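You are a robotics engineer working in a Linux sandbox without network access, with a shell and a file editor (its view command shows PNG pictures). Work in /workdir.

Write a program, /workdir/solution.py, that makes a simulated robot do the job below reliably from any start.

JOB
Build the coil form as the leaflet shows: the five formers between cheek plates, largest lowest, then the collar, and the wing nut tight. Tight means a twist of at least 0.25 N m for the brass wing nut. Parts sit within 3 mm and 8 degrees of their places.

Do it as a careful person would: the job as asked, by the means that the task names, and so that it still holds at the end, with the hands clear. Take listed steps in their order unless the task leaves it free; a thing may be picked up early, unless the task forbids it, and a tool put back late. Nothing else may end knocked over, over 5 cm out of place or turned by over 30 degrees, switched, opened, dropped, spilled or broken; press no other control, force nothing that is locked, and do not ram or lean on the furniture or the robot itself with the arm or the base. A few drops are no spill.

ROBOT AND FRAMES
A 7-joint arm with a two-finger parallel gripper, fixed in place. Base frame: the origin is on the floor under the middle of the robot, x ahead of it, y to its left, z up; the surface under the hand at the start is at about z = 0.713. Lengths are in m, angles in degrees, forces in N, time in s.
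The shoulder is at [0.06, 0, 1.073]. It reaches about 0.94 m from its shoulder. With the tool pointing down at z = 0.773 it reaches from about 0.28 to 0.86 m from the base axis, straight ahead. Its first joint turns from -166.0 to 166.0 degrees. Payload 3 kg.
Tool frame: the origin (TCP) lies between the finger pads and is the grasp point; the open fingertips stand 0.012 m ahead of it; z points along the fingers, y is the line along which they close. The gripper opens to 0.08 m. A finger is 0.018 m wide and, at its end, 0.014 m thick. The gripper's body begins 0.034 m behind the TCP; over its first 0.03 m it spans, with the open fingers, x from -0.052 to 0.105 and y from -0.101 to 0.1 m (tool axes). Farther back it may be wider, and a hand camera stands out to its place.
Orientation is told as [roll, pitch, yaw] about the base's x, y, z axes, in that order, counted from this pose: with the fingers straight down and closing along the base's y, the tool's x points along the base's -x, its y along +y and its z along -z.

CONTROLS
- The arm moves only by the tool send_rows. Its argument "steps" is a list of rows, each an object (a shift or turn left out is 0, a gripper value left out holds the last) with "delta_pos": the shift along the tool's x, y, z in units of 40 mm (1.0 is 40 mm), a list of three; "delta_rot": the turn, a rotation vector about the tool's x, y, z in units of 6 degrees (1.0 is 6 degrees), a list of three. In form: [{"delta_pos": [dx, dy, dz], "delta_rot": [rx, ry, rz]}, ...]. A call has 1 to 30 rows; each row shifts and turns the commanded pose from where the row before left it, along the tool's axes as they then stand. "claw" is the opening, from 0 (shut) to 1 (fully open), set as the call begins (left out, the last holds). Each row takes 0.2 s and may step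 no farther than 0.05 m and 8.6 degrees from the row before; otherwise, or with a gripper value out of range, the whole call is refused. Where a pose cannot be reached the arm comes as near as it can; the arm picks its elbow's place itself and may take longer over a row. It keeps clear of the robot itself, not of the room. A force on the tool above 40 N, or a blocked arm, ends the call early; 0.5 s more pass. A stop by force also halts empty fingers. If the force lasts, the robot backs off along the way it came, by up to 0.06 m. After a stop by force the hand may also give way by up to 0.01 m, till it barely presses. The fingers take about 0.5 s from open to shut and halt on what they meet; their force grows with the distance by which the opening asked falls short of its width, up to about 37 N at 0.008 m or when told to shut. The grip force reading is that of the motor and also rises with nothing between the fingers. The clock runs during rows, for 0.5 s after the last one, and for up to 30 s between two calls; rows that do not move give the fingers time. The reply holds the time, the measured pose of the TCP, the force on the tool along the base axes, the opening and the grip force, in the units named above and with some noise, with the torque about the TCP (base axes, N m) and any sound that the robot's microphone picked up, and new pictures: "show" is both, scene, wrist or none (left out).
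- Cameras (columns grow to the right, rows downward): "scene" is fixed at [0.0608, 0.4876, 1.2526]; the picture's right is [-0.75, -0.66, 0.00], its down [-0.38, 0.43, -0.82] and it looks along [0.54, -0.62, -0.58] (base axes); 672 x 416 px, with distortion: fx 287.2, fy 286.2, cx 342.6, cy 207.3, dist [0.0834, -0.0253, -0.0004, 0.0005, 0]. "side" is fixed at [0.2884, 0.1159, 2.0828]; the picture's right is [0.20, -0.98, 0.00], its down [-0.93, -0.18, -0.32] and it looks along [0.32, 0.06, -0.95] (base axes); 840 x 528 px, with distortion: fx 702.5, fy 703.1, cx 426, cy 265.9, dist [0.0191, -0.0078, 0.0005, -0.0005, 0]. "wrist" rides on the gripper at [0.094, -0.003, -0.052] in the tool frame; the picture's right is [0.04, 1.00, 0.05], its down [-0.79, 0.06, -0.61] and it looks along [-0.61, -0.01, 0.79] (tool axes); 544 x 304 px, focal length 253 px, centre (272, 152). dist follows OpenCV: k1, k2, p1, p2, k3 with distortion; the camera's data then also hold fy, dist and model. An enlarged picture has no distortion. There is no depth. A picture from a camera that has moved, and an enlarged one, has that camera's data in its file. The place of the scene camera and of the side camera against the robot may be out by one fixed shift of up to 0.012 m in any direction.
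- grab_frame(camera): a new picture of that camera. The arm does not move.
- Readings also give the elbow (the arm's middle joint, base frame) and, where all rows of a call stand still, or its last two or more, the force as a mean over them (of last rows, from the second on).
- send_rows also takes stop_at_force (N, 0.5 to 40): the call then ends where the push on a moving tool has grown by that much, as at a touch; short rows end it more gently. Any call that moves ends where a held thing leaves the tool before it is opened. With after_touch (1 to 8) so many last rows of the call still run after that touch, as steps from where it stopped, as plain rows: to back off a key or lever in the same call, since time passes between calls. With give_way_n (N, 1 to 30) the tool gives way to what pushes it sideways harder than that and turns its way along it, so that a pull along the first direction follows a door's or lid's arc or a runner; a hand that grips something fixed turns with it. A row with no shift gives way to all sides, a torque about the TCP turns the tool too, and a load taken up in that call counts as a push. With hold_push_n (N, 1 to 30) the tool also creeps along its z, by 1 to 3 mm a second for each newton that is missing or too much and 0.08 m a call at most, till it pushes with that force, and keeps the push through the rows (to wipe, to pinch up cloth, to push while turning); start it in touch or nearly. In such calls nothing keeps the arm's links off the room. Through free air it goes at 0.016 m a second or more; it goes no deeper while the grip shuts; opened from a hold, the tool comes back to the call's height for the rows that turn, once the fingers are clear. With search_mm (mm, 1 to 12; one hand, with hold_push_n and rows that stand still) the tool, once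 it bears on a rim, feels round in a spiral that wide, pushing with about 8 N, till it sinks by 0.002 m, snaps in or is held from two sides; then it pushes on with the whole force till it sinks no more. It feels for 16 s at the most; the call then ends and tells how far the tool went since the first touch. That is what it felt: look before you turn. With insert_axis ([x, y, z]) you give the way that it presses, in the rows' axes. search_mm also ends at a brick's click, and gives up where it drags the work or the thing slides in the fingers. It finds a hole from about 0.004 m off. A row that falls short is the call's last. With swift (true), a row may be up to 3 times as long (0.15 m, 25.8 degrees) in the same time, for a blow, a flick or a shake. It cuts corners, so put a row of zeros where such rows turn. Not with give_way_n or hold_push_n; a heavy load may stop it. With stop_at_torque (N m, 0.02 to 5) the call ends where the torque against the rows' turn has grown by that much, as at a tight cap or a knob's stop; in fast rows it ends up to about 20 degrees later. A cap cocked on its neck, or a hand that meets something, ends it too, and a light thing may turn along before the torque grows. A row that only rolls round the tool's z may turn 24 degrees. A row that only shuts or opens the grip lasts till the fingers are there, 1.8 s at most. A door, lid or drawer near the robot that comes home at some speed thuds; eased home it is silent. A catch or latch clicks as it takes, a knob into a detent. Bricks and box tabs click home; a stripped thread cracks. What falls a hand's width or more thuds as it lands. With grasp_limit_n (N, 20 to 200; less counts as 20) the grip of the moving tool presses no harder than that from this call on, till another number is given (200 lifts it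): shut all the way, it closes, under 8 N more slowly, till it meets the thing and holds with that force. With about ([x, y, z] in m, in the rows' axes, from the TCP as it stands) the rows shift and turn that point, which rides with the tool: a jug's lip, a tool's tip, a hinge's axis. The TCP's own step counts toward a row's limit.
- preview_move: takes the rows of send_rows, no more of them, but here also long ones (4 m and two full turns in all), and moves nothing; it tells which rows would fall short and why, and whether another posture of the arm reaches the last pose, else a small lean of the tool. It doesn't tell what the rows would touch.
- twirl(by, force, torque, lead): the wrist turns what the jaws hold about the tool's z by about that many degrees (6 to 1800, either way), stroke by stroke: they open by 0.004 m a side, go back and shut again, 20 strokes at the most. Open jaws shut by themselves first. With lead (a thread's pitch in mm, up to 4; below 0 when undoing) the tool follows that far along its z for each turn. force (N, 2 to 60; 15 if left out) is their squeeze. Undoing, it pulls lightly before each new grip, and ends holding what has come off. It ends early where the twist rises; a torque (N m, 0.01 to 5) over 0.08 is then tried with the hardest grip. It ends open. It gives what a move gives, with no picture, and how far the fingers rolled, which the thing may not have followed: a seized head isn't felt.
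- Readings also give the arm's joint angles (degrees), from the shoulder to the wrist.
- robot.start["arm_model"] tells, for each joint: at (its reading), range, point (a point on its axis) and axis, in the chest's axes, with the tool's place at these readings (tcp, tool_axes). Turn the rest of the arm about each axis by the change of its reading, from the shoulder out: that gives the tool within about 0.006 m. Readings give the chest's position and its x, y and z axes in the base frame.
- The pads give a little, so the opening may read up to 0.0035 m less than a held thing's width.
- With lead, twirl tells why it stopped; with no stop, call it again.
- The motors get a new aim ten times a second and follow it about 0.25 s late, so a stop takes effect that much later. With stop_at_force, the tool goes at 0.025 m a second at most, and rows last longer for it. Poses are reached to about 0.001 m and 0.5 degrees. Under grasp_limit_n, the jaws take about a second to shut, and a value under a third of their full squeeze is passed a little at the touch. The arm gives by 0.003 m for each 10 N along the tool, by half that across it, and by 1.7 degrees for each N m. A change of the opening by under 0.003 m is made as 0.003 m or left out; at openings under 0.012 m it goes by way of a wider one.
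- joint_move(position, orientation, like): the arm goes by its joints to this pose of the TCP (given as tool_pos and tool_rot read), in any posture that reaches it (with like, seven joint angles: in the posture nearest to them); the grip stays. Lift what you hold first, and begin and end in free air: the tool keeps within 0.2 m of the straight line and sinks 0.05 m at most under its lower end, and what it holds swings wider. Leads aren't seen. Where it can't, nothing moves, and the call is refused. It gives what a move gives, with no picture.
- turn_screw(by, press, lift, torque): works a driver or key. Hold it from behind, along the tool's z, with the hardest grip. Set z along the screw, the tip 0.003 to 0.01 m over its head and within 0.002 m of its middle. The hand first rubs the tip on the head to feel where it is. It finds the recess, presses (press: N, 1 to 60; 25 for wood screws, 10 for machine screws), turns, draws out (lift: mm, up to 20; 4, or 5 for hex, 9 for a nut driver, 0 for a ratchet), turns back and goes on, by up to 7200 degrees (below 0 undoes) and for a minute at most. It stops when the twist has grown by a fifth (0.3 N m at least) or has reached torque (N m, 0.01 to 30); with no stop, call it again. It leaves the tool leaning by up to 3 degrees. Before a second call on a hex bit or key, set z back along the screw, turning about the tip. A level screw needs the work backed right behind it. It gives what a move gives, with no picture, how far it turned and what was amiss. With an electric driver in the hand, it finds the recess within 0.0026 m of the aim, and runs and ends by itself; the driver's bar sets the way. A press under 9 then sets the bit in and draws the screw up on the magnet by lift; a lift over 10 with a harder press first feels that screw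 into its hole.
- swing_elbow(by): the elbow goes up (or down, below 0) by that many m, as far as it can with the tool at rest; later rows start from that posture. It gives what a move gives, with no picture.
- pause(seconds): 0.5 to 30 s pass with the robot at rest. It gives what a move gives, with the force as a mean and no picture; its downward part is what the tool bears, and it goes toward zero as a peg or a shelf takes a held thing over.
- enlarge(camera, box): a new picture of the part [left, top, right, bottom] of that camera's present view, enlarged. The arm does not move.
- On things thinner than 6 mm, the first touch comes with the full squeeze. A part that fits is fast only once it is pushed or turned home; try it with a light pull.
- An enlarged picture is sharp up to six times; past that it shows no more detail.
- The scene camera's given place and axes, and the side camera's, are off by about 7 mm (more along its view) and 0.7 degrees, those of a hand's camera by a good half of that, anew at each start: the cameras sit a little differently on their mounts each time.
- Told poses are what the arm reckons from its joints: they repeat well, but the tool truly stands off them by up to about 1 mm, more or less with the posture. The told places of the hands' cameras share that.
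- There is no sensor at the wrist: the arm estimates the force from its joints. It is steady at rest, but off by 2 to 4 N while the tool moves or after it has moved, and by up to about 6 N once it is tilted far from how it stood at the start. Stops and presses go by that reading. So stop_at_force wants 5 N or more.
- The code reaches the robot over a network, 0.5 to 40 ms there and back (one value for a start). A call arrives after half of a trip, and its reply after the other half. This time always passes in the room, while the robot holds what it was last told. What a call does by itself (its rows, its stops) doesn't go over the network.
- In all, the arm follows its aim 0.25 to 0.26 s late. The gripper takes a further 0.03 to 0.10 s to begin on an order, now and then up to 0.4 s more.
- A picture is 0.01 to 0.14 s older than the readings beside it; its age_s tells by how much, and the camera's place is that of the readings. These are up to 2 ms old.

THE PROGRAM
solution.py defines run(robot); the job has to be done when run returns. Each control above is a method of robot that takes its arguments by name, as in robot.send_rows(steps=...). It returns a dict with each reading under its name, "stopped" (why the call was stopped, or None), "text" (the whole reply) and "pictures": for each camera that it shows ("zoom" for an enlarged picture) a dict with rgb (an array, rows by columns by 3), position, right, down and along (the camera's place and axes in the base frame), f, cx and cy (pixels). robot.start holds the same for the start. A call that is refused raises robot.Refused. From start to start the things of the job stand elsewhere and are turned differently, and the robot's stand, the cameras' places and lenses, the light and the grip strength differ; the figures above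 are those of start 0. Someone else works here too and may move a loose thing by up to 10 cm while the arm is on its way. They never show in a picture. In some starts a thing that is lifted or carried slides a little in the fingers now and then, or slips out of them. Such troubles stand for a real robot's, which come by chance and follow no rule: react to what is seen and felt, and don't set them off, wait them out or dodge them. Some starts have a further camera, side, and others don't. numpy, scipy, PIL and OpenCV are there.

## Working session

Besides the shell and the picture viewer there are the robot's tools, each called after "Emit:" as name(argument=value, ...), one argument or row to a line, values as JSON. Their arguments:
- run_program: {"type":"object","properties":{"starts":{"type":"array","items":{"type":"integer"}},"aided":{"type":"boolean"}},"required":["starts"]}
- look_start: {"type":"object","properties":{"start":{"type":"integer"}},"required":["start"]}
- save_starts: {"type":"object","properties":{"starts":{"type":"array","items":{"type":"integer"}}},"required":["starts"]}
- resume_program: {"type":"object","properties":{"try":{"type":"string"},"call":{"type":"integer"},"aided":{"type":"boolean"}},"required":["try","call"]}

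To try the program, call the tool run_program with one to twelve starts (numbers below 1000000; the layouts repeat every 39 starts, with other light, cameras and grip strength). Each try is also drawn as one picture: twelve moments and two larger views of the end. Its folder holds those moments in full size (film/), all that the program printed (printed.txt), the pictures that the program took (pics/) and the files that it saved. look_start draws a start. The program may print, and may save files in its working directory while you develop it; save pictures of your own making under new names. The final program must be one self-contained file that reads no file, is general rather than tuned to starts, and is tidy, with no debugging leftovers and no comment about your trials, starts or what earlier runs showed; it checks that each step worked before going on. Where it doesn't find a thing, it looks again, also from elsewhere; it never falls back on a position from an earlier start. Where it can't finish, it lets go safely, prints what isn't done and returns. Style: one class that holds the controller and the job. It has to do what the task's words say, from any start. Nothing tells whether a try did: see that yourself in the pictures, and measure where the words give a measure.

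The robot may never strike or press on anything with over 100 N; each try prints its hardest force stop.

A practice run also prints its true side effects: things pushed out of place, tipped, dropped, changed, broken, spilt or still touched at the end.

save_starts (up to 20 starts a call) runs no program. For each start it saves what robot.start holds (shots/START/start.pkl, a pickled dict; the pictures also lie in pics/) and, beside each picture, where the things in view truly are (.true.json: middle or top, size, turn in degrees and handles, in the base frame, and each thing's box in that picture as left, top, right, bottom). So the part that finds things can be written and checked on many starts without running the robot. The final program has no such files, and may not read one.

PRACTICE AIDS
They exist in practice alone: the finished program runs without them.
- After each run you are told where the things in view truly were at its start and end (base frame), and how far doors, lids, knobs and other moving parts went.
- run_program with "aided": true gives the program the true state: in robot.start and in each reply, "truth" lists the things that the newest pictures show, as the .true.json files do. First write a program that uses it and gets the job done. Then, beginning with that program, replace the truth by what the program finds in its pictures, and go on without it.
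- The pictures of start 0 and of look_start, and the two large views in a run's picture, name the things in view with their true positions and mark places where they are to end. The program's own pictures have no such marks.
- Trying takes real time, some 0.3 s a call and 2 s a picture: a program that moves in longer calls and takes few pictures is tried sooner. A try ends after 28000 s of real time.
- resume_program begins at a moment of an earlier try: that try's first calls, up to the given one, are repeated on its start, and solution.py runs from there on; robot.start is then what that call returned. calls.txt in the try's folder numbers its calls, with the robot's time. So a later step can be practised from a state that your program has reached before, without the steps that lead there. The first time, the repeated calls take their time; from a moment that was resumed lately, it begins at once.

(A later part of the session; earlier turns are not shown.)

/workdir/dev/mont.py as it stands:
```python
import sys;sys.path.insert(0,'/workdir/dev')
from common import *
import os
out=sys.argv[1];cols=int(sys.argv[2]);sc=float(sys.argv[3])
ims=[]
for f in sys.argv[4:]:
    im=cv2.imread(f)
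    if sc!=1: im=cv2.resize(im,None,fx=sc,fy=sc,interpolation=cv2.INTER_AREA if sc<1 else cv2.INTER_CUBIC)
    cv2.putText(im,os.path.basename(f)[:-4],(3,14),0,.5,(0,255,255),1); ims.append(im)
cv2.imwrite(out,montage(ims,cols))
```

```bash
cd /workdir && cat dev/wrap.py dev/ed.py dev/sum.sh dev/h.py dev/mk.sh; ls runs | tail -20
```

```text
# ======== development wrapper
import pickle,time,os,sys,traceback
np.set_printoptions(suppress=True,linewidth=200,precision=1)
LOG=open('log.txt','w'); T0=time.time(); os.makedirs('ov',exist_ok=True); NFIT=[0]; CALLS=[0]; CLOCK=[0]
def log(*a):
    LOG.write('%d %.0f '%(CALLS[0],CLOCK[0])+' '.join(str(x) for x in a)+'\n'); LOG.flush()
_print=print
def print(*a): log('PRINT',*a); _print(*a)
def P(p): return None if p is None else '%s y%.1f t%.1f'%(p[:3,3]*1e3,yaw_of(p),tilt_of(p))
def draw(view,shape,pose):
    im=view['rgb'][...,::-1].copy(); Q,T=seen_edges(shape,pose,view['camera'][:3,3],view['covers'])
    for u in project(view,carry(pose,Q)):
        if abs(u).max()<5000: cv2.circle(im,tuple(int(a*16) for a in u),10,(255,0,255),-1,cv2.LINE_AA,4)
    return im
strip=lambda v:{k:a for k,a in v.items() if k not in('image','field')}
_fit=fit; _locate=locate
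def fit(shape,pose,views,*a,**k):
    s,p=_fit(shape,pose,views,*a,**k); who=sys._getframe(1).f_code.co_name
    return (s,p) if who=='locate' or (who=='spot_arbor' and s>.6) else note(shape,pose,views,s,p,who)
def locate(shape,pose,view,*a):
    s,p=_locate(shape,pose,view,*a); x=''
    if agreement(shape,p,[view])>.5:
        c=face_colours(shape,p,view); h=cv2.cvtColor(np.median(c,1,keepdims=True)/255,cv2.COLOR_RGB2HSV)[0,0]; x='hsv %.0f %.2f %.2f share %.2f'%(*h,coloured(c,shape['colour']).mean())
    return note(shape,pose,[view],s,p,sys._getframe(2).f_code.co_name,x)
def note(shape,pose,views,s,p,who,x=""):
    NFIT[0]+=1
    kind=[n for n,h in B[0].shapes.items() if h is shape]; kind=kind[0].split()[0] if kind else '?'
    LAST[0]=s
    log('  fit',NFIT[0],who,kind,'%.2f'%s,'d',(p[:3,3]-pose[:3,3])*1e3,rotation_vector(p@inverse(pose)),x)
    cv2.imwrite('ov/%03d_%s_%s.jpg'%(NFIT[0],who,kind),np.vstack([draw(v,shape,p) for v in views]),[1,85])
    if s<.6 or who in KEEP: pickle.dump((kind,pose,p,[dict(strip(v),covers=[({'solids':c['solids']},q) for c,q in v['covers']]) for v in views],B[0].scale,B[0].tool()),open('ov/%03d.pkl'%NFIT[0],'wb'))
    return s,p
B=[None]; LAST=[0]; KEEP=('measure_grip',)
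class Spy:
    def __init__(s,r): s.r=r; s.start=r.start; s.Refused=r.Refused; s.truth=[]
    def __getattr__(s,n):
        def f(**k):
            CALLS[0]+=1; r=getattr(s.r,n)(**k); CLOCK[0]=r.get('time_s',CLOCK[0])
            if r.get('truth'): s.truth=r['truth']
            if 'tool_pos' in r:
                extra=[l for l in r['text'].split('\n') if l.split(':')[0] not in('time_s','tool_pos','tool_rot','wrist_force','ft_torque','grip_width','finger_force','joint angles','elbow','chest position','chest axes') and not l.startswith(('joints allow','mean force'))]
                o={a:b for a,b in k.items() if a!='steps'}
                if n!='swing_elbow' and (extra or r['stopped'] or set(o)-{'claw'} or o.get('claw')==0): log('  call',n,o,np.array(r['tool_pos'])*1e3,'F',r['wrist_force'],'Tz',r['ft_torque'][2],'w',r['grip_width'],'q7',r['joint angles'][6],' | '.join(extra)[:260])
            return r
        return f
class Dev(CoilFormBuilder):
    def save(s,name): pickle.dump({k:v for k,v in s.__dict__.items() if k!='robot'},open(name+'.pkl','wb')); log('SAVED',name)
    def calibrate(s):
        super().calibrate(); log('CAL',P(s.arbor),'s %.4f'%s.scale,s.mount[:3,3]*1e3,rotation_vector(s.mount).round(2).tolist(),'real %.0f'%(time.time()-T0))
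    def add(s,kind):
        log('ADD',len(s.stack),ORDER[kind],'real %.0f cpu %.0f'%(time.time()-T0,time.process_time()))
        s.save('st%d'%CALLS[0]); super().add(kind)
    def save(s,name): pickle.dump({k:v for k,v in s.__dict__.items() if k not in('robot','shapes','reading')}|{'lens':strip(s.lens)},open('ov/'+name+'.pkl','wb'))
    def grasp(s,thing,tool,width,opening):
        log(' grasp',thing['kind'],P(thing['pose']),'tool',P(tool),'open %.1f'%((opening-width)*1e3),'fall %.0f'%(s.release_height(inverse(tool))*1e3),np.array(posture(thing['pose']@tool,s.shoulder))*[1e3,1,1,1]); super().grasp(thing,tool,width,opening)
    def candidates(s,kind,spot,view):
        t=time.process_time(); c=super().candidates(kind,spot,view)
        if kind==NUT: log('  nutc',len(c),'%.1fs'%(time.process_time()-t),[P(p) for p in c if s.vacant(kind,p)][:4])
        return c
    def plan_drag(s,thing):
        c,t,g=super().plan_drag(thing); log(' drag',c,P(thing['pose']),'to',P(g),'tool',P(t)); return c,t,g
    def advance(s,*g,**k):
        ok=super().advance(*g,**k); q=s.reading['joint angles']; p=posture(s.tool(),s.shoulder)
        if abs(q[4])>100 or abs(q[6]-p[3])>45: log('  WOUND',q,np.array(p))
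        if sys._getframe(2).f_code.co_name=='tighten' and sys._getframe(1).f_code.co_name=='move': log('  twist',s.reading['ft_torque'][2])
        return ok
    def recover(s):
        s.robot.grab_frame(camera='scene'); log('  TRUTH',[(e['name'].split()[0],*[round(x*1e3) for x in e['centre']],e['yaw'],e['tilt']) for e in s.robot.truth if 'leaflet' not in e['name']]); super().recover()
    def survey(s,spot,kinds=()):
        super().survey(spot,kinds); log(' survey',spot[:2,3]*1e3,'missing',dict(s.missing()))
def resume(robot,path):
    b=Dev.__new__(Dev); b.__dict__.update(pickle.load(open(path,'rb'))); b.robot=Spy(robot); b.shapes=kit_shapes(b.scale); b.lens=make_view(b.lens); B[0]=b
    b.reading=b.robot.send_rows(steps=[{}]); return b
def run(robot):
    b=B[0]=Dev(Spy(robot))
    try: b.build()
    except Exception: log(traceback.format_exc()); _print('CRASH')
    b.robot.grab_frame(camera='scene'); b.save('end'); log('END',b.stack and len(b.stack),'real %.0f cpu %.0f'%(time.time()-T0,time.process_time()))
"""usage: from ed import *; rep(file, old, new); meth(name, text) replaces a method in c_job"""
import re
F={'a':'/workdir/src/a_geometry.py','b':'/workdir/src/b_vision.py','c':'/workdir/src/c_job.py','w':'/workdir/dev/wrap.py'}
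def rep(f,old,new):
    s=open(F[f]).read(); assert s.count(old)==1,(s.count(old),old); open(F[f],'w').write(s.replace(old,new))
def span(s,name,ind):
    i=s.index('\n'+ind+'def '+name+'(')+1
    m=re.compile(r'\n\n+(?='+ind+r'(def |# --|@)|\S)').search(s,i)
    return i,(m.start()+1 if m else len(s))
def meth(name,text,f='c',ind='    '):
    s=open(F[f]).read(); i,j=span(s,name,ind); text=text.strip('\n')
    open(F[f],'w').write(s[:i]+text+'\n'+s[j:] if text else s[:i]+s[j:].lstrip('\n'))
def after(name,text,f='c',ind='    '):
    s=open(F[f]).read(); i,j=span(s,name,ind); open(F[f],'w').write(s[:j]+('\n' if ind else '\n\n')+text.strip('\n')+'\n'+s[j:])
def func(f,name,text): meth(name,text,f,'')
# short summary of the logs of a run
for d in /workdir/runs/$1*; do echo "== $(basename $d)"; grep -h "PRINT\|END\|^[A-Za-z.]*Error\|^[A-Za-z.]*Refused" $d/log.txt | cut -c1-${2:-150}; grep -h " twist " $d/log.txt | awk '{printf "%s ",$4}'; echo " wound $(grep -c WOUND $d/log.txt)"; done
import os; os.environ['OPENBLAS_NUM_THREADS']='1'
import pickle,sys,time,glob; sys.path[:0]=['/workdir/dev']
from common import load,data,DS,montage,lab
exec(''.join(open('/workdir/src/%s.py'%n).read() for n in('a_geometry','b_vision','c_job')))
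np.set_printoptions(suppress=True,linewidth=200,precision=1)
def P(p): return None if p is None else '%s y%.1f t%.1f'%(p[:3,3]*1e3,yaw_of(p),tilt_of(p))
def state(path):
    b=CoilFormBuilder.__new__(CoilFormBuilder); b.__dict__.update(pickle.load(open(path,'rb'))); b.shapes=kit_shapes(b.scale); b.lens=make_view(b.lens); return b
def draw(view,shape,pose,im=None,col=(255,0,255)):
    im=view['rgb'][...,::-1].copy() if im is None else im; Q,T=seen_edges(shape,pose,view['camera'][:3,3],view['covers'])
    for u in project(view,carry(pose,Q)):
        if abs(u).max()<5000: cv2.circle(im,tuple(int(a*16) for a in u),10,col,-1,cv2.LINE_AA,4)
    return im
def fitcase(path):
    kind,p0,p,views,scale,tool=pickle.load(open(path,'rb'))
    views=[dict(v,image=make_view(v)['image']) for v in views]
    kind=[k for k in kit_shapes(scale) if k.startswith(kind)][0]
    return kind,p0,p,views,scale,tool
S=np.array([.06,0,1.073])
import json
def pic(path):
    j=json.load(open(path[:-4]+'.json')); j=j.get('camera',j) if isinstance(j.get('camera'),dict) else j
    return make_view(dict(j,rgb=cv2.imread(path)[...,::-1].copy()))
cd /workdir; cat src/a_geometry.py src/b_vision.py src/c_job.py "$@" > solution.py; python -m py_compile solution.py
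009_start1
010_start1
011_start1
012_start1
013_start14
013_start9
014_start0
014_start15
014_start33
014_start9
015_start106
015_start111
015_start116
015_start80
015_start82
015_start87
015_start89
015_start90
015_start92
015_start93
```

```bash
cd /workdir && sed -n 290,502p src/c_job.py
```

```text
        if np.percentile(scores[::2], 25) < 0.5:
            raise RuntimeError("the arbor could not be measured")

    def refind_arbor(self):
        """Looks for an arbor that no longer stands where it stood."""
        for side in (0.16, -0.16, 0):
            self.overlook(self.beside(self.arbor, 0, side))
            pose = self.spot_arbor(self.arbor, 0.14)
            if pose is not None:
                self.arbor = upright(pose, self.arbor[2, 3])
                return
        raise RuntimeError("the arbor is not where it was")

    def check_arbor(self, stance):
        """Measures the arbor from both sides of a stance, a pose of the tool in the arbor's frame."""
        stations = [self.drawn_in(self.raised(self.arbor @ stance @ shift(y=y))) for y in (0.08, -0.08)]
        views = []
        for station in sorted(stations, key=lambda pose: apart(pose, self.aim)):
            self.travel(station)
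            views += [self.view_base(self.arbor, 0.008), self.view_stud(0.008)]
        score, pose = fit(self.shapes[ARBOR], self.arbor, views, tilt=0.003, height=0.03)
        if min(score, agreement(self.shapes[ARBOR], pose, views[2:]) + 0.1) < 0.42:
            self.refind_arbor()
            raise RuntimeError("the arbor was not seen where it stood")
        self.arbor = upright(pose)

    # ------------------------------------------------------------ the loose parts

    def inspect(self, kind, pose, half=0.012, spin=12):
        """Takes a close look at a part expected near a pose; gives its exact pose or None."""
        view = self.look_at(kind, pose, half)
        view["covers"] += [(self.shapes[ARBOR], self.arbor)] + self.stacked()
        yaws = [0] if kind == COLLAR else range(-spin, spin + 1, 3)
        score, pose = locate(self.shapes[kind], pose, view, half, yaws)
        return pose if score > 0.58 and lowest(self.shapes[kind], pose) > self.arbor[2, 3] - 0.006 else None

    def candidates(self, kind, spot, view):
        """Likely poses of a kind of part round a spot, the likeliest first."""
        shape = self.shapes[kind]
        level = shift(*spot[:2, 3], self.on_arbor(BATTEN_TOP if kind == PLATE else BOARD_TOP)[2, 3])
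        if kind != NUT:
            places = match(shape, level, view, 0.24, [0] if kind == COLLAR else range(0, 180, 5), 0.0015, 12)
        else:
            places = []
            for ahead, left in itertools.product((-0.12, -0.04, 0.04, 0.12), repeat=2):
                tile = self.beside(level, ahead, left)
                close = self.look(tile[None, :3, 3], 0.065)
                for tilt in NUT_RESTS:
                    resting = tile @ shift(z=-lowest(shape, turn(x=tilt))) @ turn(x=tilt)
                    places += match(shape, resting, close, 0.042, range(0, 360 if tilt else 180, 10), 0.001, 2)
        return [pose for score, pose in sorted(places, key=lambda place: -place[0]) if score > 0.3]

    def missing(self):
        """The kinds of the parts that are still needed but whose places are not known."""
        needed = collections.Counter(ORDER[len(self.stack):])
        return needed - collections.Counter(thing["kind"] for thing in self.loose)

    def vacant(self, kind, pose):
        """Whether a part could lie there without floating or cutting into a known thing."""
        return (lowest(self.shapes[kind], pose) < self.arbor[2, 3] + 0.035 and apart(pose, self.arbor) > 0.03
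                and all(apart(pose, thing["pose"]) > 0.03 for thing in self.known(kind))
                and gap((self.shapes[kind], pose), self.obstacles(pose)) > -0.0035)

    def survey(self, spot, wanted):
        """Checks the things known round a spot, and looks there for a kind of part and its company."""
        self.overlook(spot)
        view = self.look()
        view["covers"] += self.stacked()

        def doubtful(kind, pose):
            return (apart(pose, spot) < 0.25 and in_picture(view, project(view, pose[:3, 3]), 40)
                    and agreement(self.shapes[kind], pose, [view]) < 0.3)

        if doubtful(ARBOR, self.arbor):
            pose = self.spot_arbor(self.arbor, 0.14)
            if pose is not None:
                self.arbor = upright(pose, self.arbor[2, 3])
        kinds = {PLATE} if wanted == PLATE else set(ORDER) - {PLATE}
        for thing in [thing for thing in self.loose if doubtful(thing["kind"], thing["pose"])]:
            if not self.confirm(thing):
                kinds.add(thing["kind"])
        for kind in [kind for kind in self.missing() if kind in kinds]:
            misses = 0
            for rough in self.candidates(kind, spot, view):
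                if self.missing()[kind] and misses < 4 and self.vacant(kind, rough):
                    pose = self.inspect(kind, rough)
                    if pose is not None and self.vacant(kind, pose):
                        self.loose.append({"kind": kind, "pose": pose})
                    else:
                        misses += 1

    def confirm(self, thing):
        """Measures a known part anew, and forgets it if it is not there."""
        pose = self.inspect(thing["kind"], thing["pose"])
        if pose is None:
            self.forget(thing)
        else:
            thing["pose"] = pose
        return pose is not None

    def forget(self, thing):
        self.loose = [other for other in self.loose if other is not thing]
        self.last_seen[thing["kind"]] = thing["pose"]

    def search(self, kind, count=1):
        """Looks for parts of a kind, first where they are likeliest, till so many are known."""
        side = 1 if kind == PLATE else -1
        likeliest = self.last_seen.get(kind, self.beside(self.arbor, -0.07, 0.255 * side))
        spots = [self.beside(self.arbor, ahead, aside * side)
                 for ahead in (-0.16, 0.08) for aside in (0.36, 0.12, -0.12, -0.36)]
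        for spot in [likeliest] + sorted(spots, key=lambda spot: apart(spot, likeliest)):
            if len(self.known(kind)) < count:
                self.survey(upright(spot, self.arbor[2, 3]), kind)
        if len(self.known(kind)) < count:
            raise RuntimeError(f"a {kind} was not found")

    def known(self, kind):
        return [thing for thing in self.loose if thing["kind"] == kind]

    def obstacles(self, pose, but=None):
        """The things near a pose that the hand has to keep off."""
        things = [(self.shapes[thing["kind"]], thing["pose"]) for thing in self.loose if thing is not but]
        things += [(self.shapes[ARBOR], self.arbor)] + self.stacked()[::2]
        return [(shape, place) for shape, place in things if apart(place, pose) < 0.17 + shape["width"] / 2]

    # ------------------------------------------------------------ gripping

    def grips(self, kind, pose):
        """Ways to hold a part, as (cost, pose of the tool in the part's frame, width held)."""
        size = MM * self.scale
        if kind in SLABS:
            length, width, radius, _ = np.multiply(SLABS[kind], size)
            flat = length / 2 - radius
            on_battens = pose[2, 3] > self.on_arbor(BATTEN_TOP - 3)[2, 3]
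            tips = 0.0015 if kind != PLATE else -0.0065 if on_battens else 0.0003
            ways = [(abs(lean - 20) / 60 + max(0.0, back + 0.009 - flat) * 60, end, back, lean)
                    for end in (0, 180) for lean in range(-10, 41, 10)
                    for back in (0.004, 0.7 * (flat - 0.009), flat - 0.009, flat - 0.003)]
        elif kind == COLLAR:
            width, tips = 32 * size, 0.0015
            ways = [(abs(lean - 10) / 60, end, 0.002, lean) for end in range(0, 360, 20) for lean in (0, 10, 25)]
        else:
            width, tips = 18 * size, 0.0025
            ways = [(0, end, 0, 0) for end in (0, 180)]
        for cost, end, back, lean in ways:
            yield cost, turn(z=end) @ shift(-back, 0, tips + tip_depth(lean)) @ hand_pose(0, lean), width

    def release_height(self, grip):
        """How far over its seat a part so held must be let go, for the post to clear the hand."""
        heights, depth = np.arange(0, 0.13, 0.002), 0.0
        for half, top in [(8, SHOULDER), (-8, SHOULDER), (4, STUD_TOP), (-4, STUD_TOP)]:
            points = carry(grip, box((half * MM * self.scale,), (0,), heights))
            met = [(points @ faces[:, :3].T + faces[:, 3]).max(1) < 0.003 for faces in hand_shape(80)["solids"]]
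            free = heights[np.any(met, 0)].min(initial=heights[-1])
            depth = max(depth, self.on_arbor(top)[2, 3] - free - self.seat(len(self.stack))[2, 3])
        return depth

    def seat_for(self, kind, grip):
        """Of the poses in which a part fits its seat, the easiest with this grip: (strain, pose)."""
        seat, lift = self.seat(len(self.stack)), self.on_arbor(STUD_TOP + 25)[2, 3]
        seats = [seat @ turn(z=spin) for spin in range(0, 360, 180 if kind in SLABS else 30)]

        def ease(pose):
            tool = pose @ inverse(grip)
            twist = posture(tool, self.shoulder)[3] - (START_TWIST if kind == NUT else 0)
            return self.strain(tool, shift(z=lift - pose[2, 3]) @ tool) + abs(twist) / 3000

        return min([(ease(pose), pose) for pose in seats], key=lambda choice: choice[0])

    def plan_grip(self, thing, pose=None):
        """The best way to take a part to the arbor: (cost, tool in the part's frame, width, opening)."""
        kind, pose = thing["kind"], thing["pose"] if pose is None else pose
        ways, best = [], (np.inf, None, None, None)
        for cost, tool, width in self.grips(kind, pose) if tilt_of(pose) < 45 else []:
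            strain = self.strain(pose @ tool)
            if strain < 1:
                strain = max(strain, self.seat_for(kind, inverse(tool))[0])
            if strain < 1:
                fall = max(0.0, self.release_height(inverse(tool)) - 0.015)
                ways.append((cost + strain + fall * 30, tool, width))
        obstacles = self.obstacles(pose, thing)
        for cost, tool, width in sorted(ways, key=lambda way: way[0]):
            if cost < best[0]:
                room = gap((hand_shape(round(width / MM)), pose @ tool), obstacles)
                cost += max(0.0, 0.008 - room) ** 2 * 8e4
                if room > 0.0015 and cost < best[0]:
                    best = cost, tool, width, width + min(max(room, 0.003), 0.012)
        return best

    def close_in(self, thing, tool, opening):
        """Brings the open fingers round a part, after a last look at it from close by."""
        before = thing["pose"]
        self.travel(self.drawn_in(self.raised(before @ tool)), claw=opening / 0.08)
        if self.touch(shift(z=0.045) @ before @ tool, 12):
            raise RuntimeError(f"something is in the way over the {thing['kind']}")
        if not self.confirm(thing) or apart(before, thing["pose"]) > 0.006:
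            raise RuntimeError(f"the {thing['kind']} is not where it was")
        turned = spun(before, rotation_vector(thing["pose"] @ inverse(before))[2])
        goal = frame(turned[:3, :3], thing["pose"][:3, 3]) @ tool
        self.settle(shift(z=0.018) @ goal)
        if self.touch(goal):
            if self.aim[2, 3] - goal[2, 3] > 0.004:
                raise RuntimeError(f"the fingers landed on something beside the {thing['kind']}")
            self.move(shift(z=0.001) @ self.aim)

    def grasp(self, thing, tool, width, opening):
        """Grips a part and lifts it a little."""
        self.close_in(thing, tool, opening)
        grip = inverse(self.tool()) @ thing["pose"]
        grip[1, 3] = 0
        self.jaws(0)
        if abs(self.reading["grip_width"] + 0.001 - width) > 0.0028:
            self.jaws(opening)
```

```bash
cd /workdir && sh dev/sum.sh 015
```

```text
== 015_start106
168 173 PRINT Trying again: the fingers did not close on the cheek plate.
174 178 PRINT Trying again: the cheek plate is not where it was.
263 306 PRINT Trying again: the cheek plate is not seen in the fingers.
435 549 PRINT Trying again: the cheek plate slipped out of the fingers.
489 620 PRINT Trying again: the collar slipped out of the fingers.
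561 742 PRINT Trying again: the wing nut did not take the thread.
667 949 END 13 real 1203 cpu 43
0.14 0.28 0.24 0.34 0.38 0.65 0.57  wound 0
== 015_start111
291 332 PRINT Trying again: the cheek plate is not where it was.
498 650 PRINT Trying again: the wing nut is not seen in the fingers.
508 657 PRINT Trying again: the wing nut is not seen in the fingers.
518 663 PRINT Trying again: the wing nut is not seen in the fingers.
528 670 PRINT Trying again: the wing nut is not seen in the fingers.
538 676 PRINT Trying again: the wing nut is not seen in the fingers.
RuntimeError: the wing nut is not seen in the fingers
550 684 END 12 real 711 cpu 43
 wound 0
== 015_start116
142 157 PRINT Trying again: the arm fell short of its aim.
162 206 PRINT Trying again: the arm fell short of its aim.
617 974 END 13 real 1173 cpu 40
0.17 0.24 0.41 0.2 0.56 0.45 0.54  wound 1
== 015_start80
561 765 END 13 real 1036 cpu 38
0.31 0.31 0.29 0.41 0.31 0.31 0.4 0.34 0.52 0.34 0.34 0.32 0.37 0.45 0.42 0.76  wound 0
== 015_start82
374 494 PRINT Trying again: the top of the white former is not where it was seen.
380 501 PRINT Trying again: the white former is not where it was.
737 1028 END 13 real 1461 cpu 54
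-0.18 -0.07 0.05 0.11 0.14 0.2 0.07 0.01 -0.12 -0.03 0.19 0.14 0.17 0.26 0.03 -0.11 0.0 0.06 0.09 0.11 0.26 0.16 0.13 0.22 0.04 0.1 0.14 0.1 -0.03 -0.1 -0.12 -0.02 0.07 -0.02 -0.08 0.06 0.16 0.11 0.14 0.11 0.04 0.06 0.12 0.19 0.26 0.28 0.25 0.25 -0.11 0.12 0.44 0.64 0.61  wound 0
== 015_start87
516 626 PRINT Trying again: the wing nut slipped out of the fingers.
684 709 PRINT Trying again: the fingers landed on something beside the wing nut.
693 727 PRINT Trying again: the fingers landed on something beside the wing nut.
702 745 PRINT Trying again: the fingers landed on something beside the wing nut.
713 765 PRINT Trying again: the fingers landed on something beside the wing nut.
RuntimeError: the fingers landed on something beside the wing nut
725 785 END 12 real 845 cpu 87
 wound 0
== 015_start89
533 751 PRINT Trying again: the wing nut is not seen on the stud.
572 836 END 13 real 1069 cpu 39
0.41 0.6 0.72  wound 0
== 015_start90
82 72 PRINT Trying again: the cheek plate slipped out of the fingers.
289 342 PRINT Trying again: the green former did not go over the post.
377 459 PRINT Trying again: the cheek plate slipped out of the fingers.
425 528 PRINT Trying again: the white former is not where it was.
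496 630 PRINT Trying again: the fingers did not close on the collar.
538 694 PRINT Trying again: the wing nut slipped out of the fingers.
573 720 PRINT Trying again: the wing nut is not where it was.
689 949 END 13 real 1176 cpu 51
0.37 0.56 0.54 0.83  wound 0
== 015_start92
92 84 PRINT Trying again: the arbor was not seen where it stood.
196 221 PRINT Trying again: the top of the yellow former is not where it was seen.
586 857 END 13 real 1167 cpu 40
0.39 0.23 0.43 0.35 0.42 0.56 0.42 0.52  wound 4
== 015_start93
162 162 PRINT Trying again: the fingers landed on something beside the cheek plate.
175 180 PRINT Trying again: the fingers landed on something beside the cheek plate.
186 195 PRINT Trying again: the fingers landed on something beside the cheek plate.
196 210 PRINT Trying again: the fingers landed on something beside the cheek plate.
209 228 PRINT Trying again: the fingers landed on something beside the cheek plate.
RuntimeError: the fingers landed on something beside the cheek plate
221 244 END 2 real 247 cpu 25
 wound 1
```

```bash
cd /workdir && sed -n '/^1[2-9][0-9] /p' runs/015_start93/log.txt | cut -c1-420 | head -50; ls runs/015_start93 runs/015_start93/film
```

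```text
122 92   nutc 34 5.4s ['[587.2 192.3 719. ] y-140.0 t90.0', '[587.  192.8 719. ] y-140.0 t90.0', '[587.2 193.3 723.8] y40.0 t124.0', '[553.  197.8 719. ] y120.0 t90.0']
123 92   fit 18 survey wing 0.80 d [ 0.1  0.1 -0. ] [0. 0. 0.] hsv 33 0.72 0.48 share 1.00
123 92  survey [642.1 277.6] missing {}
126 104   fit 19 confirm wing 0.78 d [0.  0.1 0. ] [0.  0.  0.2] hsv 35 0.78 0.45 share 1.00
126 104  survey [611.2 261.2] missing {}
126 104  grasp red former [611.2 261.2 710.7] y28.8 t0.0 tool [-16.    0.   16.4] y-180.0 t150.0 open 3.8 fall 0 [ 465.3    6.2  -22.8 -179. ]
127 111   WOUND [9.3, 22.5, 7.8, 131.6, -49.8, -4.8, -142.6] [  0.5  63.   -2.5 121. ]
128 116   call send_rows {'stop_at_force': 12} [597.5 253.4 771.6] F [-0.2, 1.6, 0.6] Tz 0.2 w 0.0451 q7 -139.3 
129 116   fit 20 confirm red 0.95 d [-0.5 -0.4  0. ] [-0.   0.  -0.2] hsv 5 0.87 0.51 share 1.00
131 119   call send_rows {'stop_at_force': 7.0} [596.7 253.3 726.8] F [-0.6, 0.7, -0.4] Tz 0.08 w 0.0451 q7 -139.8 
132 120   call send_rows {'claw': 0.0} [597.  253.  726.9] F [-0.3, 0.8, -0.6] Tz 0.12 w 0.0403 q7 -139.8 
133 122   call send_rows {'stop_at_force': 12} [596.8 253.  751.5] F [1.1, -0.9, -1.7] Tz 0.19 w 0.0403 q7 -139.1 
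139 128   fit 21 check_arbor arbor 0.75 d [-0.1 -0.1  0. ] [ 0. -0. -0.] 
141 130   fit 22 measure_grip red 0.92 d [0.2 0.3 0. ] [0.  0.  1.3] hsv 5 0.77 0.69 share 1.00
143 132   call send_rows {'stop_at_force': 8} [491.4 512.6 840.6] F [1.4, 1.4, 0.6] Tz -0.01 w 0.0403 q7 -46.5 
145 134   fit 23 measure_grip red 0.93 d [ 0.2 -0.5  1.5] [-0.  -0.  -0.8] hsv 4 0.80 0.63 share 1.00
147 138   fit 24 measure_grip red 0.93 d [-0.1 -0.3 -0. ] [-0.  -0.  -0.1] hsv 4 0.80 0.62 share 1.00
148 142   call send_rows {'stop_at_force': 8} [491.2 513.2 751.2] F [1.1, 2.1, 1.1] Tz -0.04 w 0.0403 q7 -44.7 
151 145   fit 25 accept red 0.99 d [-0.3 -0.2  0. ] [ 0.   0.  -0.9] hsv 4 0.76 0.71 share 0.95
151 145 ADD 2 cheek plate real 173 cpu 22
153 148  survey [258.6 607. ] missing {}
153 148  grasp cheek plate [258.6 607.  720. ] y72.8 t0.0 tool [26.1 -0.   7.9] y-0.0 t160.0 open 8.5 fall 0 [663.8   0.4  66.9  -1. ]
155 156   call send_rows {'stop_at_force': 12} [266.2 632.5 771.6] F [0.3, -0.2, 1.2] Tz -0.03 w 0.0609 q7 -4.4 
156 156   fit 26 confirm cheek 0.75 d [-0.1 -0.1  1.3] [ 0.  -0.   0.1] hsv 14 0.48 0.34 share 1.00
162 162   call send_rows {'stop_at_force': 7.0} [266.5 633.3 734.2] F [-1.2, 0.2, 2.1] Tz 0.19 w 0.0609 q7 -5.0 stopped in row 5: the force on the tool changed by as much as was asked; the commanded pose now lies on the row's line, as far along as the tool got
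162 162 PRINT Trying again: the fingers landed on something beside the cheek plate.
163 162   TRUTH [('former', 496, 498, 772, -161.0, 0), ('brown', 199, 674, 723, 137.0, 0), ('red', 496, 498, 742, 18.0, 0), ('brown', 259, 607, 723, 163.0, 0), ('yellow', 757, 276, 718, -99.0, 0), ('brown', 497, 498, 733, -161.0, 0), ('green', 664, 391, 718, 124.0, 0), ('brown', 313, 775, 723, -66.0, 0), ('blue', 636, 211, 718, 142.0, 0), ('brown', 370, 712, 723, 133.0, 0), ('white', 601, 336, 718, 174.0, 0), ('brown
164 164 ADD 2 cheek plate real 187 cpu 22
166 166  survey [258.5 606.8] missing {}
166 166  grasp cheek plate [258.5 606.8 721.3] y72.9 t0.0 tool [26.1 -0.   7.9] y-0.0 t160.0 open 9.2 fall 0 [663.3   0.4  66.9  -1. ]
168 173   call send_rows {'stop_at_force': 12} [266.2 632.9 774.6] F [0.6, 0.0, 1.3] Tz 0.11 w 0.0609 q7 -4.9 
169 173   fit 27 confirm cheek 0.74 d [ 0.2 -0.1 -0. ] [-0.  0. -0.] hsv 16 0.48 0.33 share 1.00
175 180   call send_rows {'stop_at_force': 7.0} [266.8 633.  734. ] F [-0.2, 0.1, 0.0] Tz 0.12 w 0.0609 q7 -4.1 stopped in row 5: the force on the tool changed by as much as was asked; the commanded pose now lies on the row's line, as far along as the tool got
175 180 PRINT Trying again: the fingers landed on something beside the cheek plate.
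176 180   TRUTH [('former', 496, 498, 772, -161.0, 0), ('brown', 199, 674, 723, 137.0, 0), ('red', 496, 498, 742, 18.0, 0), ('brown', 259, 607, 723, 163.0, 0), ('yellow', 757, 276, 718, -99.0, 0), ('brown', 497, 498, 733, -161.0, 0), ('green', 664, 391, 718, 124.0, 0), ('brown', 313, 775, 723, -66.0, 0), ('blue', 636, 211, 718, 142.0, 0), ('brown', 370, 712, 723, 133.0, 0), ('white', 601, 336, 718, 174.0, 0), ('brown
177 181 ADD 2 cheek plate real 200 cpu 23
179 184  survey [258.7 606.7] missing {}
179 184  grasp cheek plate [258.7 606.7 721.3] y72.9 t0.0 tool [26.1 -0.   7.9] y-0.0 t160.0 open 9.2 fall 0 [663.3   0.4  66.9  -1. ]
181 191   call send_rows {'stop_at_force': 12} [266.7 632.9 773.9] F [0.3, -0.2, 0.6] Tz 0.08 w 0.0609 q7 -4.7 
182 191   fit 28 confirm cheek 0.73 d [ 0.1  0.1 -0. ] [-0.  0.  0.] hsv 16 0.48 0.31 share 1.00
186 195   call send_rows {'stop_at_force': 7.0} [267.6 632.7 734.2] F [0.1, 0.8, 2.2] Tz 0.08 w 0.0609 q7 -4.4 stopped in row 5: the force on the tool changed by as much as was asked; the commanded pose now lies on the row's line, as far along as the tool got
186 195 PRINT Trying again: the fingers landed on something beside the cheek plate.
187 195   TRUTH [('former', 496, 498, 772, -161.0, 0), ('brown', 199, 674, 723, 137.0, 0), ('red', 496, 498, 742, 18.0, 0), ('brown', 259, 607, 723, 163.0, 0), ('yellow', 757, 276, 718, -99.0, 0), ('brown', 497, 498, 733, -161.0, 0), ('green', 664, 391, 718, 124.0, 0), ('brown', 313, 775, 723, -66.0, 0), ('blue', 636, 211, 718, 142.0, 0), ('brown', 370, 712, 723, 133.0, 0), ('white', 601, 336, 718, 174.0, 0), ('brown
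188 197 ADD 2 cheek plate real 212 cpu 23
190 199  survey [258.7 606.9] missing {}
190 199  grasp cheek plate [258.7 606.9 721.3] y72.9 t0.0 tool [26.1 -0.   7.9] y-0.0 t160.0 open 9.2 fall 0 [663.5   0.4  66.9  -1. ]
192 207   call send_rows {'stop_at_force': 12} [266.5 632.9 774.3] F [0.5, -0.6, 1.1] Tz 0.06 w 0.0609 q7 -4.4 
193 207   fit 29 confirm cheek 0.73 d [-0.1 -0.3 -0. ] [-0.  0.  0.] hsv 16 0.48 0.34 share 1.00
196 210   call send_rows {'stop_at_force': 7.0} [267.6 632.7 734.1] F [0.9, 0.2, 1.8] Tz 0.12 w 0.0609 q7 -3.9 stopped in row 5: the force on the tool changed by as much as was asked; the commanded pose now lies on the row's line, as far along as the tool got
196 210 PRINT Trying again: the fingers landed on something beside the cheek plate.
runs/015_start93:
calls.txt
film
film.png
log.txt
ov
pics
printed.txt
solution.py

runs/015_start93/film:
00_0s.png
01_17s.png
02_43s.png
03_64s.png
04_82s.png
05_97s.png
06_126s.png
07_151s.png
08_173s.png
09_195s.png
10_228s.png
11_244s.png
```

```bash
cd /workdir && ls runs/015_start93/ov | head -50; python dev/mont.py /tmp/m.png 2 1 runs/015_start93/ov/026_* runs/015_start93/ov/029_*; ls runs/015_start93/pics | tail -8
```

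```text
001_survey_cheek.jpg
002_survey_cheek.jpg
003_survey_cheek.jpg
004_survey_cheek.jpg
005_survey_cheek.jpg
006_survey_cheek.jpg
007_confirm_cheek.jpg
008_check_arbor_arbor.jpg
009.pkl
009_measure_grip_cheek.jpg
010.pkl
010_measure_grip_cheek.jpg
011_accept_cheek.jpg
012_survey_red.jpg
013_survey_yellow.jpg
014_survey_green.jpg
015_survey_blue.jpg
016_survey_white.jpg
017_survey_collar.jpg
018_survey_wing.jpg
019_confirm_wing.jpg
020_confirm_red.jpg
021_check_arbor_arbor.jpg
022.pkl
022_measure_grip_red.jpg
023.pkl
023_measure_grip_red.jpg
024.pkl
024_measure_grip_red.jpg
025_accept_red.jpg
026_confirm_cheek.jpg
027_confirm_cheek.jpg
028_confirm_cheek.jpg
029_confirm_cheek.jpg
030_confirm_cheek.jpg
031_confirm_cheek.jpg
end.pkl
st151.pkl
st164.pkl
st177.pkl
st188.pkl
st198.pkl
st211.pkl
st65.pkl
st98.pkl
238_scene.json
238_scene.png
241_wrist.json
241_wrist.png
244_zoom.json
244_zoom.png
250_scene.json
250_scene.png
```

View /tmp/m.png

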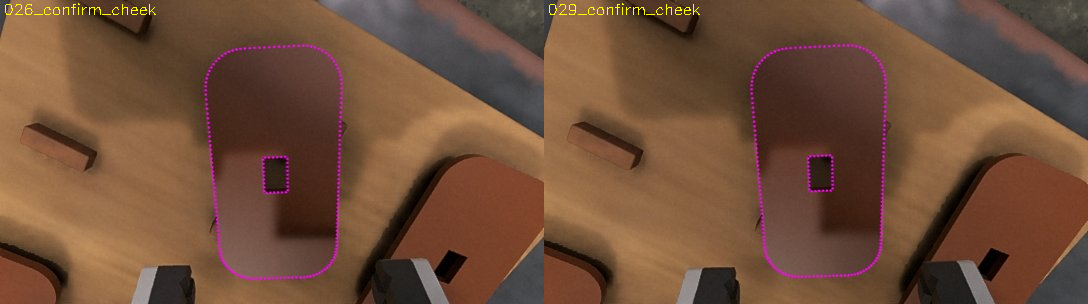

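```bash
cd /workdir && sed -n '/^\(48[0-9]\|49[0-9]\|50[0-9]\) /p' runs/015_start111/log.txt | cut -c1-260; python dev/mont.py /tmp/m.png 2 1 $(ls runs/015_start111/ov/*wing.jpg | head -6)
```

```text
481 626  survey [410.8  87.5] missing {}
481 626  grasp wing nut [410.8  87.5 727.9] y73.3 t0.0 tool [ 0.   0.  14.5] y-0.0 t180.0 open 12.0 fall 0 [300.1   0.4  -0.6 -59. ]
484 636   call send_rows {'stop_at_force': 12} [410.9  87.2 787.3] F [-0.4, 0.2, 1.4] Tz 0.16 w 0.0308 q7 -78.6 
485 636   fit 81 confirm wing 0.64 d [-0.2 -0.2 -0. ] [-0.  -0.  -0.4] hsv 40 0.73 0.22 share 1.00
487 638   call send_rows {'stop_at_force': 7.0} [410.4  87.4 742.2] F [0.2, 0.0, 0.9] Tz 0.13 w 0.0308 q7 -87.2 
488 640   call send_rows {'claw': 0.0} [410.4  87.4 742.2] F [0.2, 0.2, 0.9] Tz 0.13 w 0.0175 q7 -87.2 
489 642   call send_rows {'stop_at_force': 12} [410.3  87.  767.7] F [0.6, 0.2, 0.3] Tz 0.06 w 0.0175 q7 -83.1 
496 648   fit 82 check_arbor arbor 0.69 d [-0.6 -0.3  0. ] [ 0.  0. -0.] 
498 650   fit 83 measure_grip wing 0.53 d [ 0.2 -0.  -0. ] [-0.  -0.  -0.2] hsv 40 0.78 0.20 share 1.00
498 650 PRINT Trying again: the wing nut is not seen in the fingers.
499 650   TRUTH [('former', 507, 408, 796, -91.0, 0), ('brown', 507, 408, 831, 88.0, 0), ('red', 507, 407, 762, -92.0, 0), ('brown', 507, 408, 752, -92.0, 0), ('yellow', 507, 408, 782, 88.0, 0), ('brown', 507, 408, 772, -92.0, 0), ('green', 506, 407, 801, 88.0
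500 651 ADD 12 wing nut real 665 cpu 41
506 655   fit 84 check_arbor arbor 0.70 d [0.1 0.3 0. ] [0.  0.  0.2] 
508 657   fit 85 measure_grip wing 0.55 d [ 0.1  0.4 -0. ] [-0.  -0.  -0.2] hsv 41 0.74 0.23 share 1.00
508 657 PRINT Trying again: the wing nut is not seen in the fingers.
509 657   TRUTH [('former', 507, 408, 796, -91.0, 0), ('brown', 507, 408, 831, 88.0, 0), ('red', 507, 407, 762, -92.0, 0), ('brown', 507, 408, 752, -92.0, 0), ('yellow', 507, 408, 782, 88.0, 0), ('brown', 507, 408, 772, -92.0, 0), ('green', 506, 407, 801, 88.0
```

View /tmp/m.png

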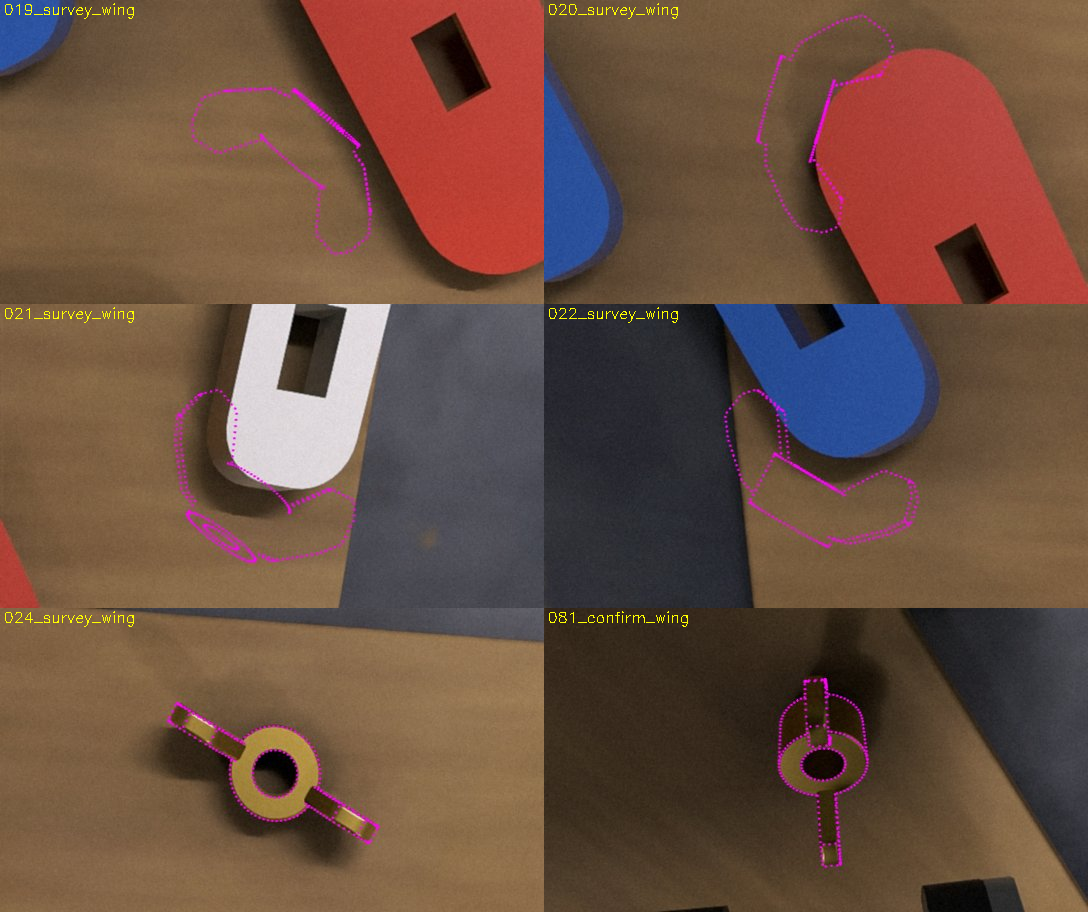

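```bash
cd /workdir && python dev/mont.py /tmp/m.png 2 1 $(ls runs/015_start111/ov/*measure_grip_wing.jpg | head -2) $(ls runs/015_start89/ov/*regrip_nut_wing.jpg | tail -8|head -4); grep -n "fit.*wing" runs/015_start89/log.txt | cut -c1-150 | tail -16; for k in cheek red yellow green blue white collar wing; do for w in survey confirm measure_grip accept regrip_nut; do echo -n "$k $w: "; grep -h "fit .* $w $k" runs/015*/log.txt | awk '{print $7}' | sort | awk '$1>0.3{printf "%s ",$1; if(++n>11) exit}'; echo; done; done | grep -v ": $"
```

```text
31:123 97   fit 18 survey wing 0.63 d [ 0.3  0.4 -0. ] [ 0.  -0.  -0.7] hsv 40 0.69 0.39 share 1.00
188:453 587   fit 73 confirm wing 0.67 d [ 0.1  1.  -0. ] [ 0.  -0.   0.1] hsv 40 0.77 0.25 share 1.00
193:467 605   fit 75 measure_grip wing 0.61 d [-2.6  1.4 -2.3] [-0.  -0.  -0.7] hsv 44 0.76 0.18 share 1.00
195:477 626   fit 76 regrip_nut wing 0.64 d [-1.7  0.8  0. ] [  0.    0.  -11.4] hsv 39 0.74 0.19 share 0.99
199:484 640   fit 77 regrip_nut wing 0.65 d [ 0.5 -0.7 -0. ] [-0.  -0.   3.8] hsv 42 0.79 0.22 share 1.00
203:492 656   fit 78 regrip_nut wing 0.61 d [ 0.8 -0.6 -0. ] [ 0.  -0.   4.6] hsv 41 0.78 0.19 share 1.00
207:503 677   fit 79 regrip_nut wing 0.65 d [ 0.2 -0.2 -0. ] [-0.  -0.   3.4] hsv 41 0.76 0.21 share 0.99
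211:510 692   fit 80 regrip_nut wing 0.62 d [ 0.4 -0.7 -0. ] [ 0.  -0.   4.9] hsv 42 0.76 0.20 share 1.00
215:517 708   fit 81 regrip_nut wing 0.63 d [ 0.2 -0.2 -0. ] [-0.   0.   3.2] hsv 41 0.75 0.20 share 1.00
220:525 729   fit 82 regrip_nut wing 0.59 d [ 1.2 -0.6  0. ] [-0.  -0.   4.3] hsv 41 0.76 0.19 share 1.00
225:533 751   fit 83 regrip_nut wing 0.56 d [-0.  -0.1 -0. ] [-0.  -0.   5.4] hsv 40 0.80 0.17 share 1.00
228:537 754   fit 84 regrip_nut wing 0.60 d [ 0.  -0.1  0. ] [-0.  -0.   5.5] hsv 42 0.78 0.18 share 0.99
233:545 776   fit 85 regrip_nut wing 0.62 d [ 0.8 -0.5  0. ] [ 0.  -0.   4.6] hsv 41 0.74 0.21 share 0.99
238:553 799   fit 86 regrip_nut wing 0.62 d [ 0.9 -0.7  0. ] [0.  0.  3.4] hsv 43 0.79 0.17 share 0.99
243:561 819   fit 87 regrip_nut wing 0.62 d [-0.2 -0.3  0. ] [-0.  -0.   5.2] hsv 42 0.81 0.18 share 1.00
cheek survey: 0.51 0.62 0.66 0.68 0.70 0.70 0.72 0.72 0.73 0.73 0.73 0.75 
cheek confirm: 0.41 0.62 0.62 0.70 0.70 0.70 0.70 0.70 0.70 0.72 0.72 0.72 
cheek measure_grip: 0.53 0.61 0.61 0.61 0.65 0.68 0.71 0.72 0.72 0.73 0.74 0.74 
cheek accept: 0.50 0.69 0.83 0.84 0.86 0.87 0.87 0.88 0.89 0.89 0.89 0.89 
red survey: 0.89 0.92 0.92 0.95 0.95 0.95 0.95 0.96 0.97 0.97 
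red confirm: 0.90 0.91 0.92 0.93 0.94 0.94 0.94 0.94 0.94 0.94 0.95 0.96 
red measure_grip: 0.88 0.91 0.92 0.92 0.93 0.93 0.94 0.94 0.94 0.94 0.95 0.95 
red accept: 0.96 0.97 0.97 0.97 0.98 0.98 0.98 0.98 0.98 0.99 
yellow survey: 0.87 0.91 0.91 0.93 0.94 0.94 0.94 0.94 0.96 0.96 
yellow confirm: 0.90 0.92 0.95 0.96 0.96 0.96 0.97 0.97 0.98 
yellow measure_grip: 0.93 0.93 0.95 0.96 0.96 0.96 0.96 0.97 0.97 0.97 0.97 0.97 
yellow accept: 0.97 0.97 0.98 0.98 0.98 0.99 0.99 0.99 0.99 
green survey: 0.47 0.90 0.94 0.94 0.95 0.95 0.95 0.96 0.96 0.96 0.96 
green confirm: 0.89 0.90 0.91 0.91 0.92 0.92 0.95 0.95 0.95 
green measure_grip: 0.77 0.79 0.79 0.80 0.80 0.85 0.86 0.88 0.88 0.90 0.92 0.93 
green accept: 0.95 0.96 0.96 0.97 0.97 0.97 0.98 0.98 0.98 
blue survey: 0.94 0.95 0.95 0.95 0.97 0.97 0.98 0.98 0.98 0.98 
blue confirm: 0.91 0.94 0.94 0.94 0.94 0.95 0.96 0.96 0.97 
blue measure_grip: 0.77 0.79 0.82 0.84 0.86 0.87 0.87 0.87 0.87 0.88 0.90 0.92 
blue accept: 0.96 0.97 0.97 0.98 0.98 0.98 0.98 0.98 0.99 
white survey: 0.86 0.89 0.89 0.89 0.92 0.94 0.95 0.96 0.97 0.97 0.98 0.98 
white confirm: 0.94 0.94 0.95 0.95 0.96 0.97 0.97 0.97 0.98 
white measure_grip: 0.74 0.82 0.83 0.86 0.90 0.92 0.93 0.93 0.94 0.94 0.95 0.95 
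white accept: 0.95 0.98 0.98 0.99 0.99 0.99 0.99 0.99 0.99 
collar survey: 0.87 0.89 0.92 0.92 0.92 0.94 0.94 0.94 0.95 0.95 0.96 0.96 
collar confirm: 0.71 0.76 0.77 0.78 0.82 0.86 0.87 0.87 0.90 0.91 0.92 0.92 
collar measure_grip: 0.75 0.76 0.78 0.79 0.79 0.81 0.83 0.85 0.86 
collar accept: 0.87 0.91 0.93 0.95 0.95 0.96 0.96 0.96 0.97 
wing survey: 0.31 0.31 0.32 0.32 0.33 0.33 0.40 0.43 0.44 0.63 0.69 0.72 
wing confirm: 0.64 0.67 0.67 0.68 0.68 0.69 0.71 0.71 0.73 0.73 0.73 0.73 
wing measure_grip: 0.53 0.53 0.54 0.55 0.55 0.57 0.58 0.60 0.61 0.64 0.65 0.66 
wing regrip_nut: 0.56 0.59 0.60 0.61 0.62 0.62 0.62 0.62 0.62 0.62 0.62 0.63 
```

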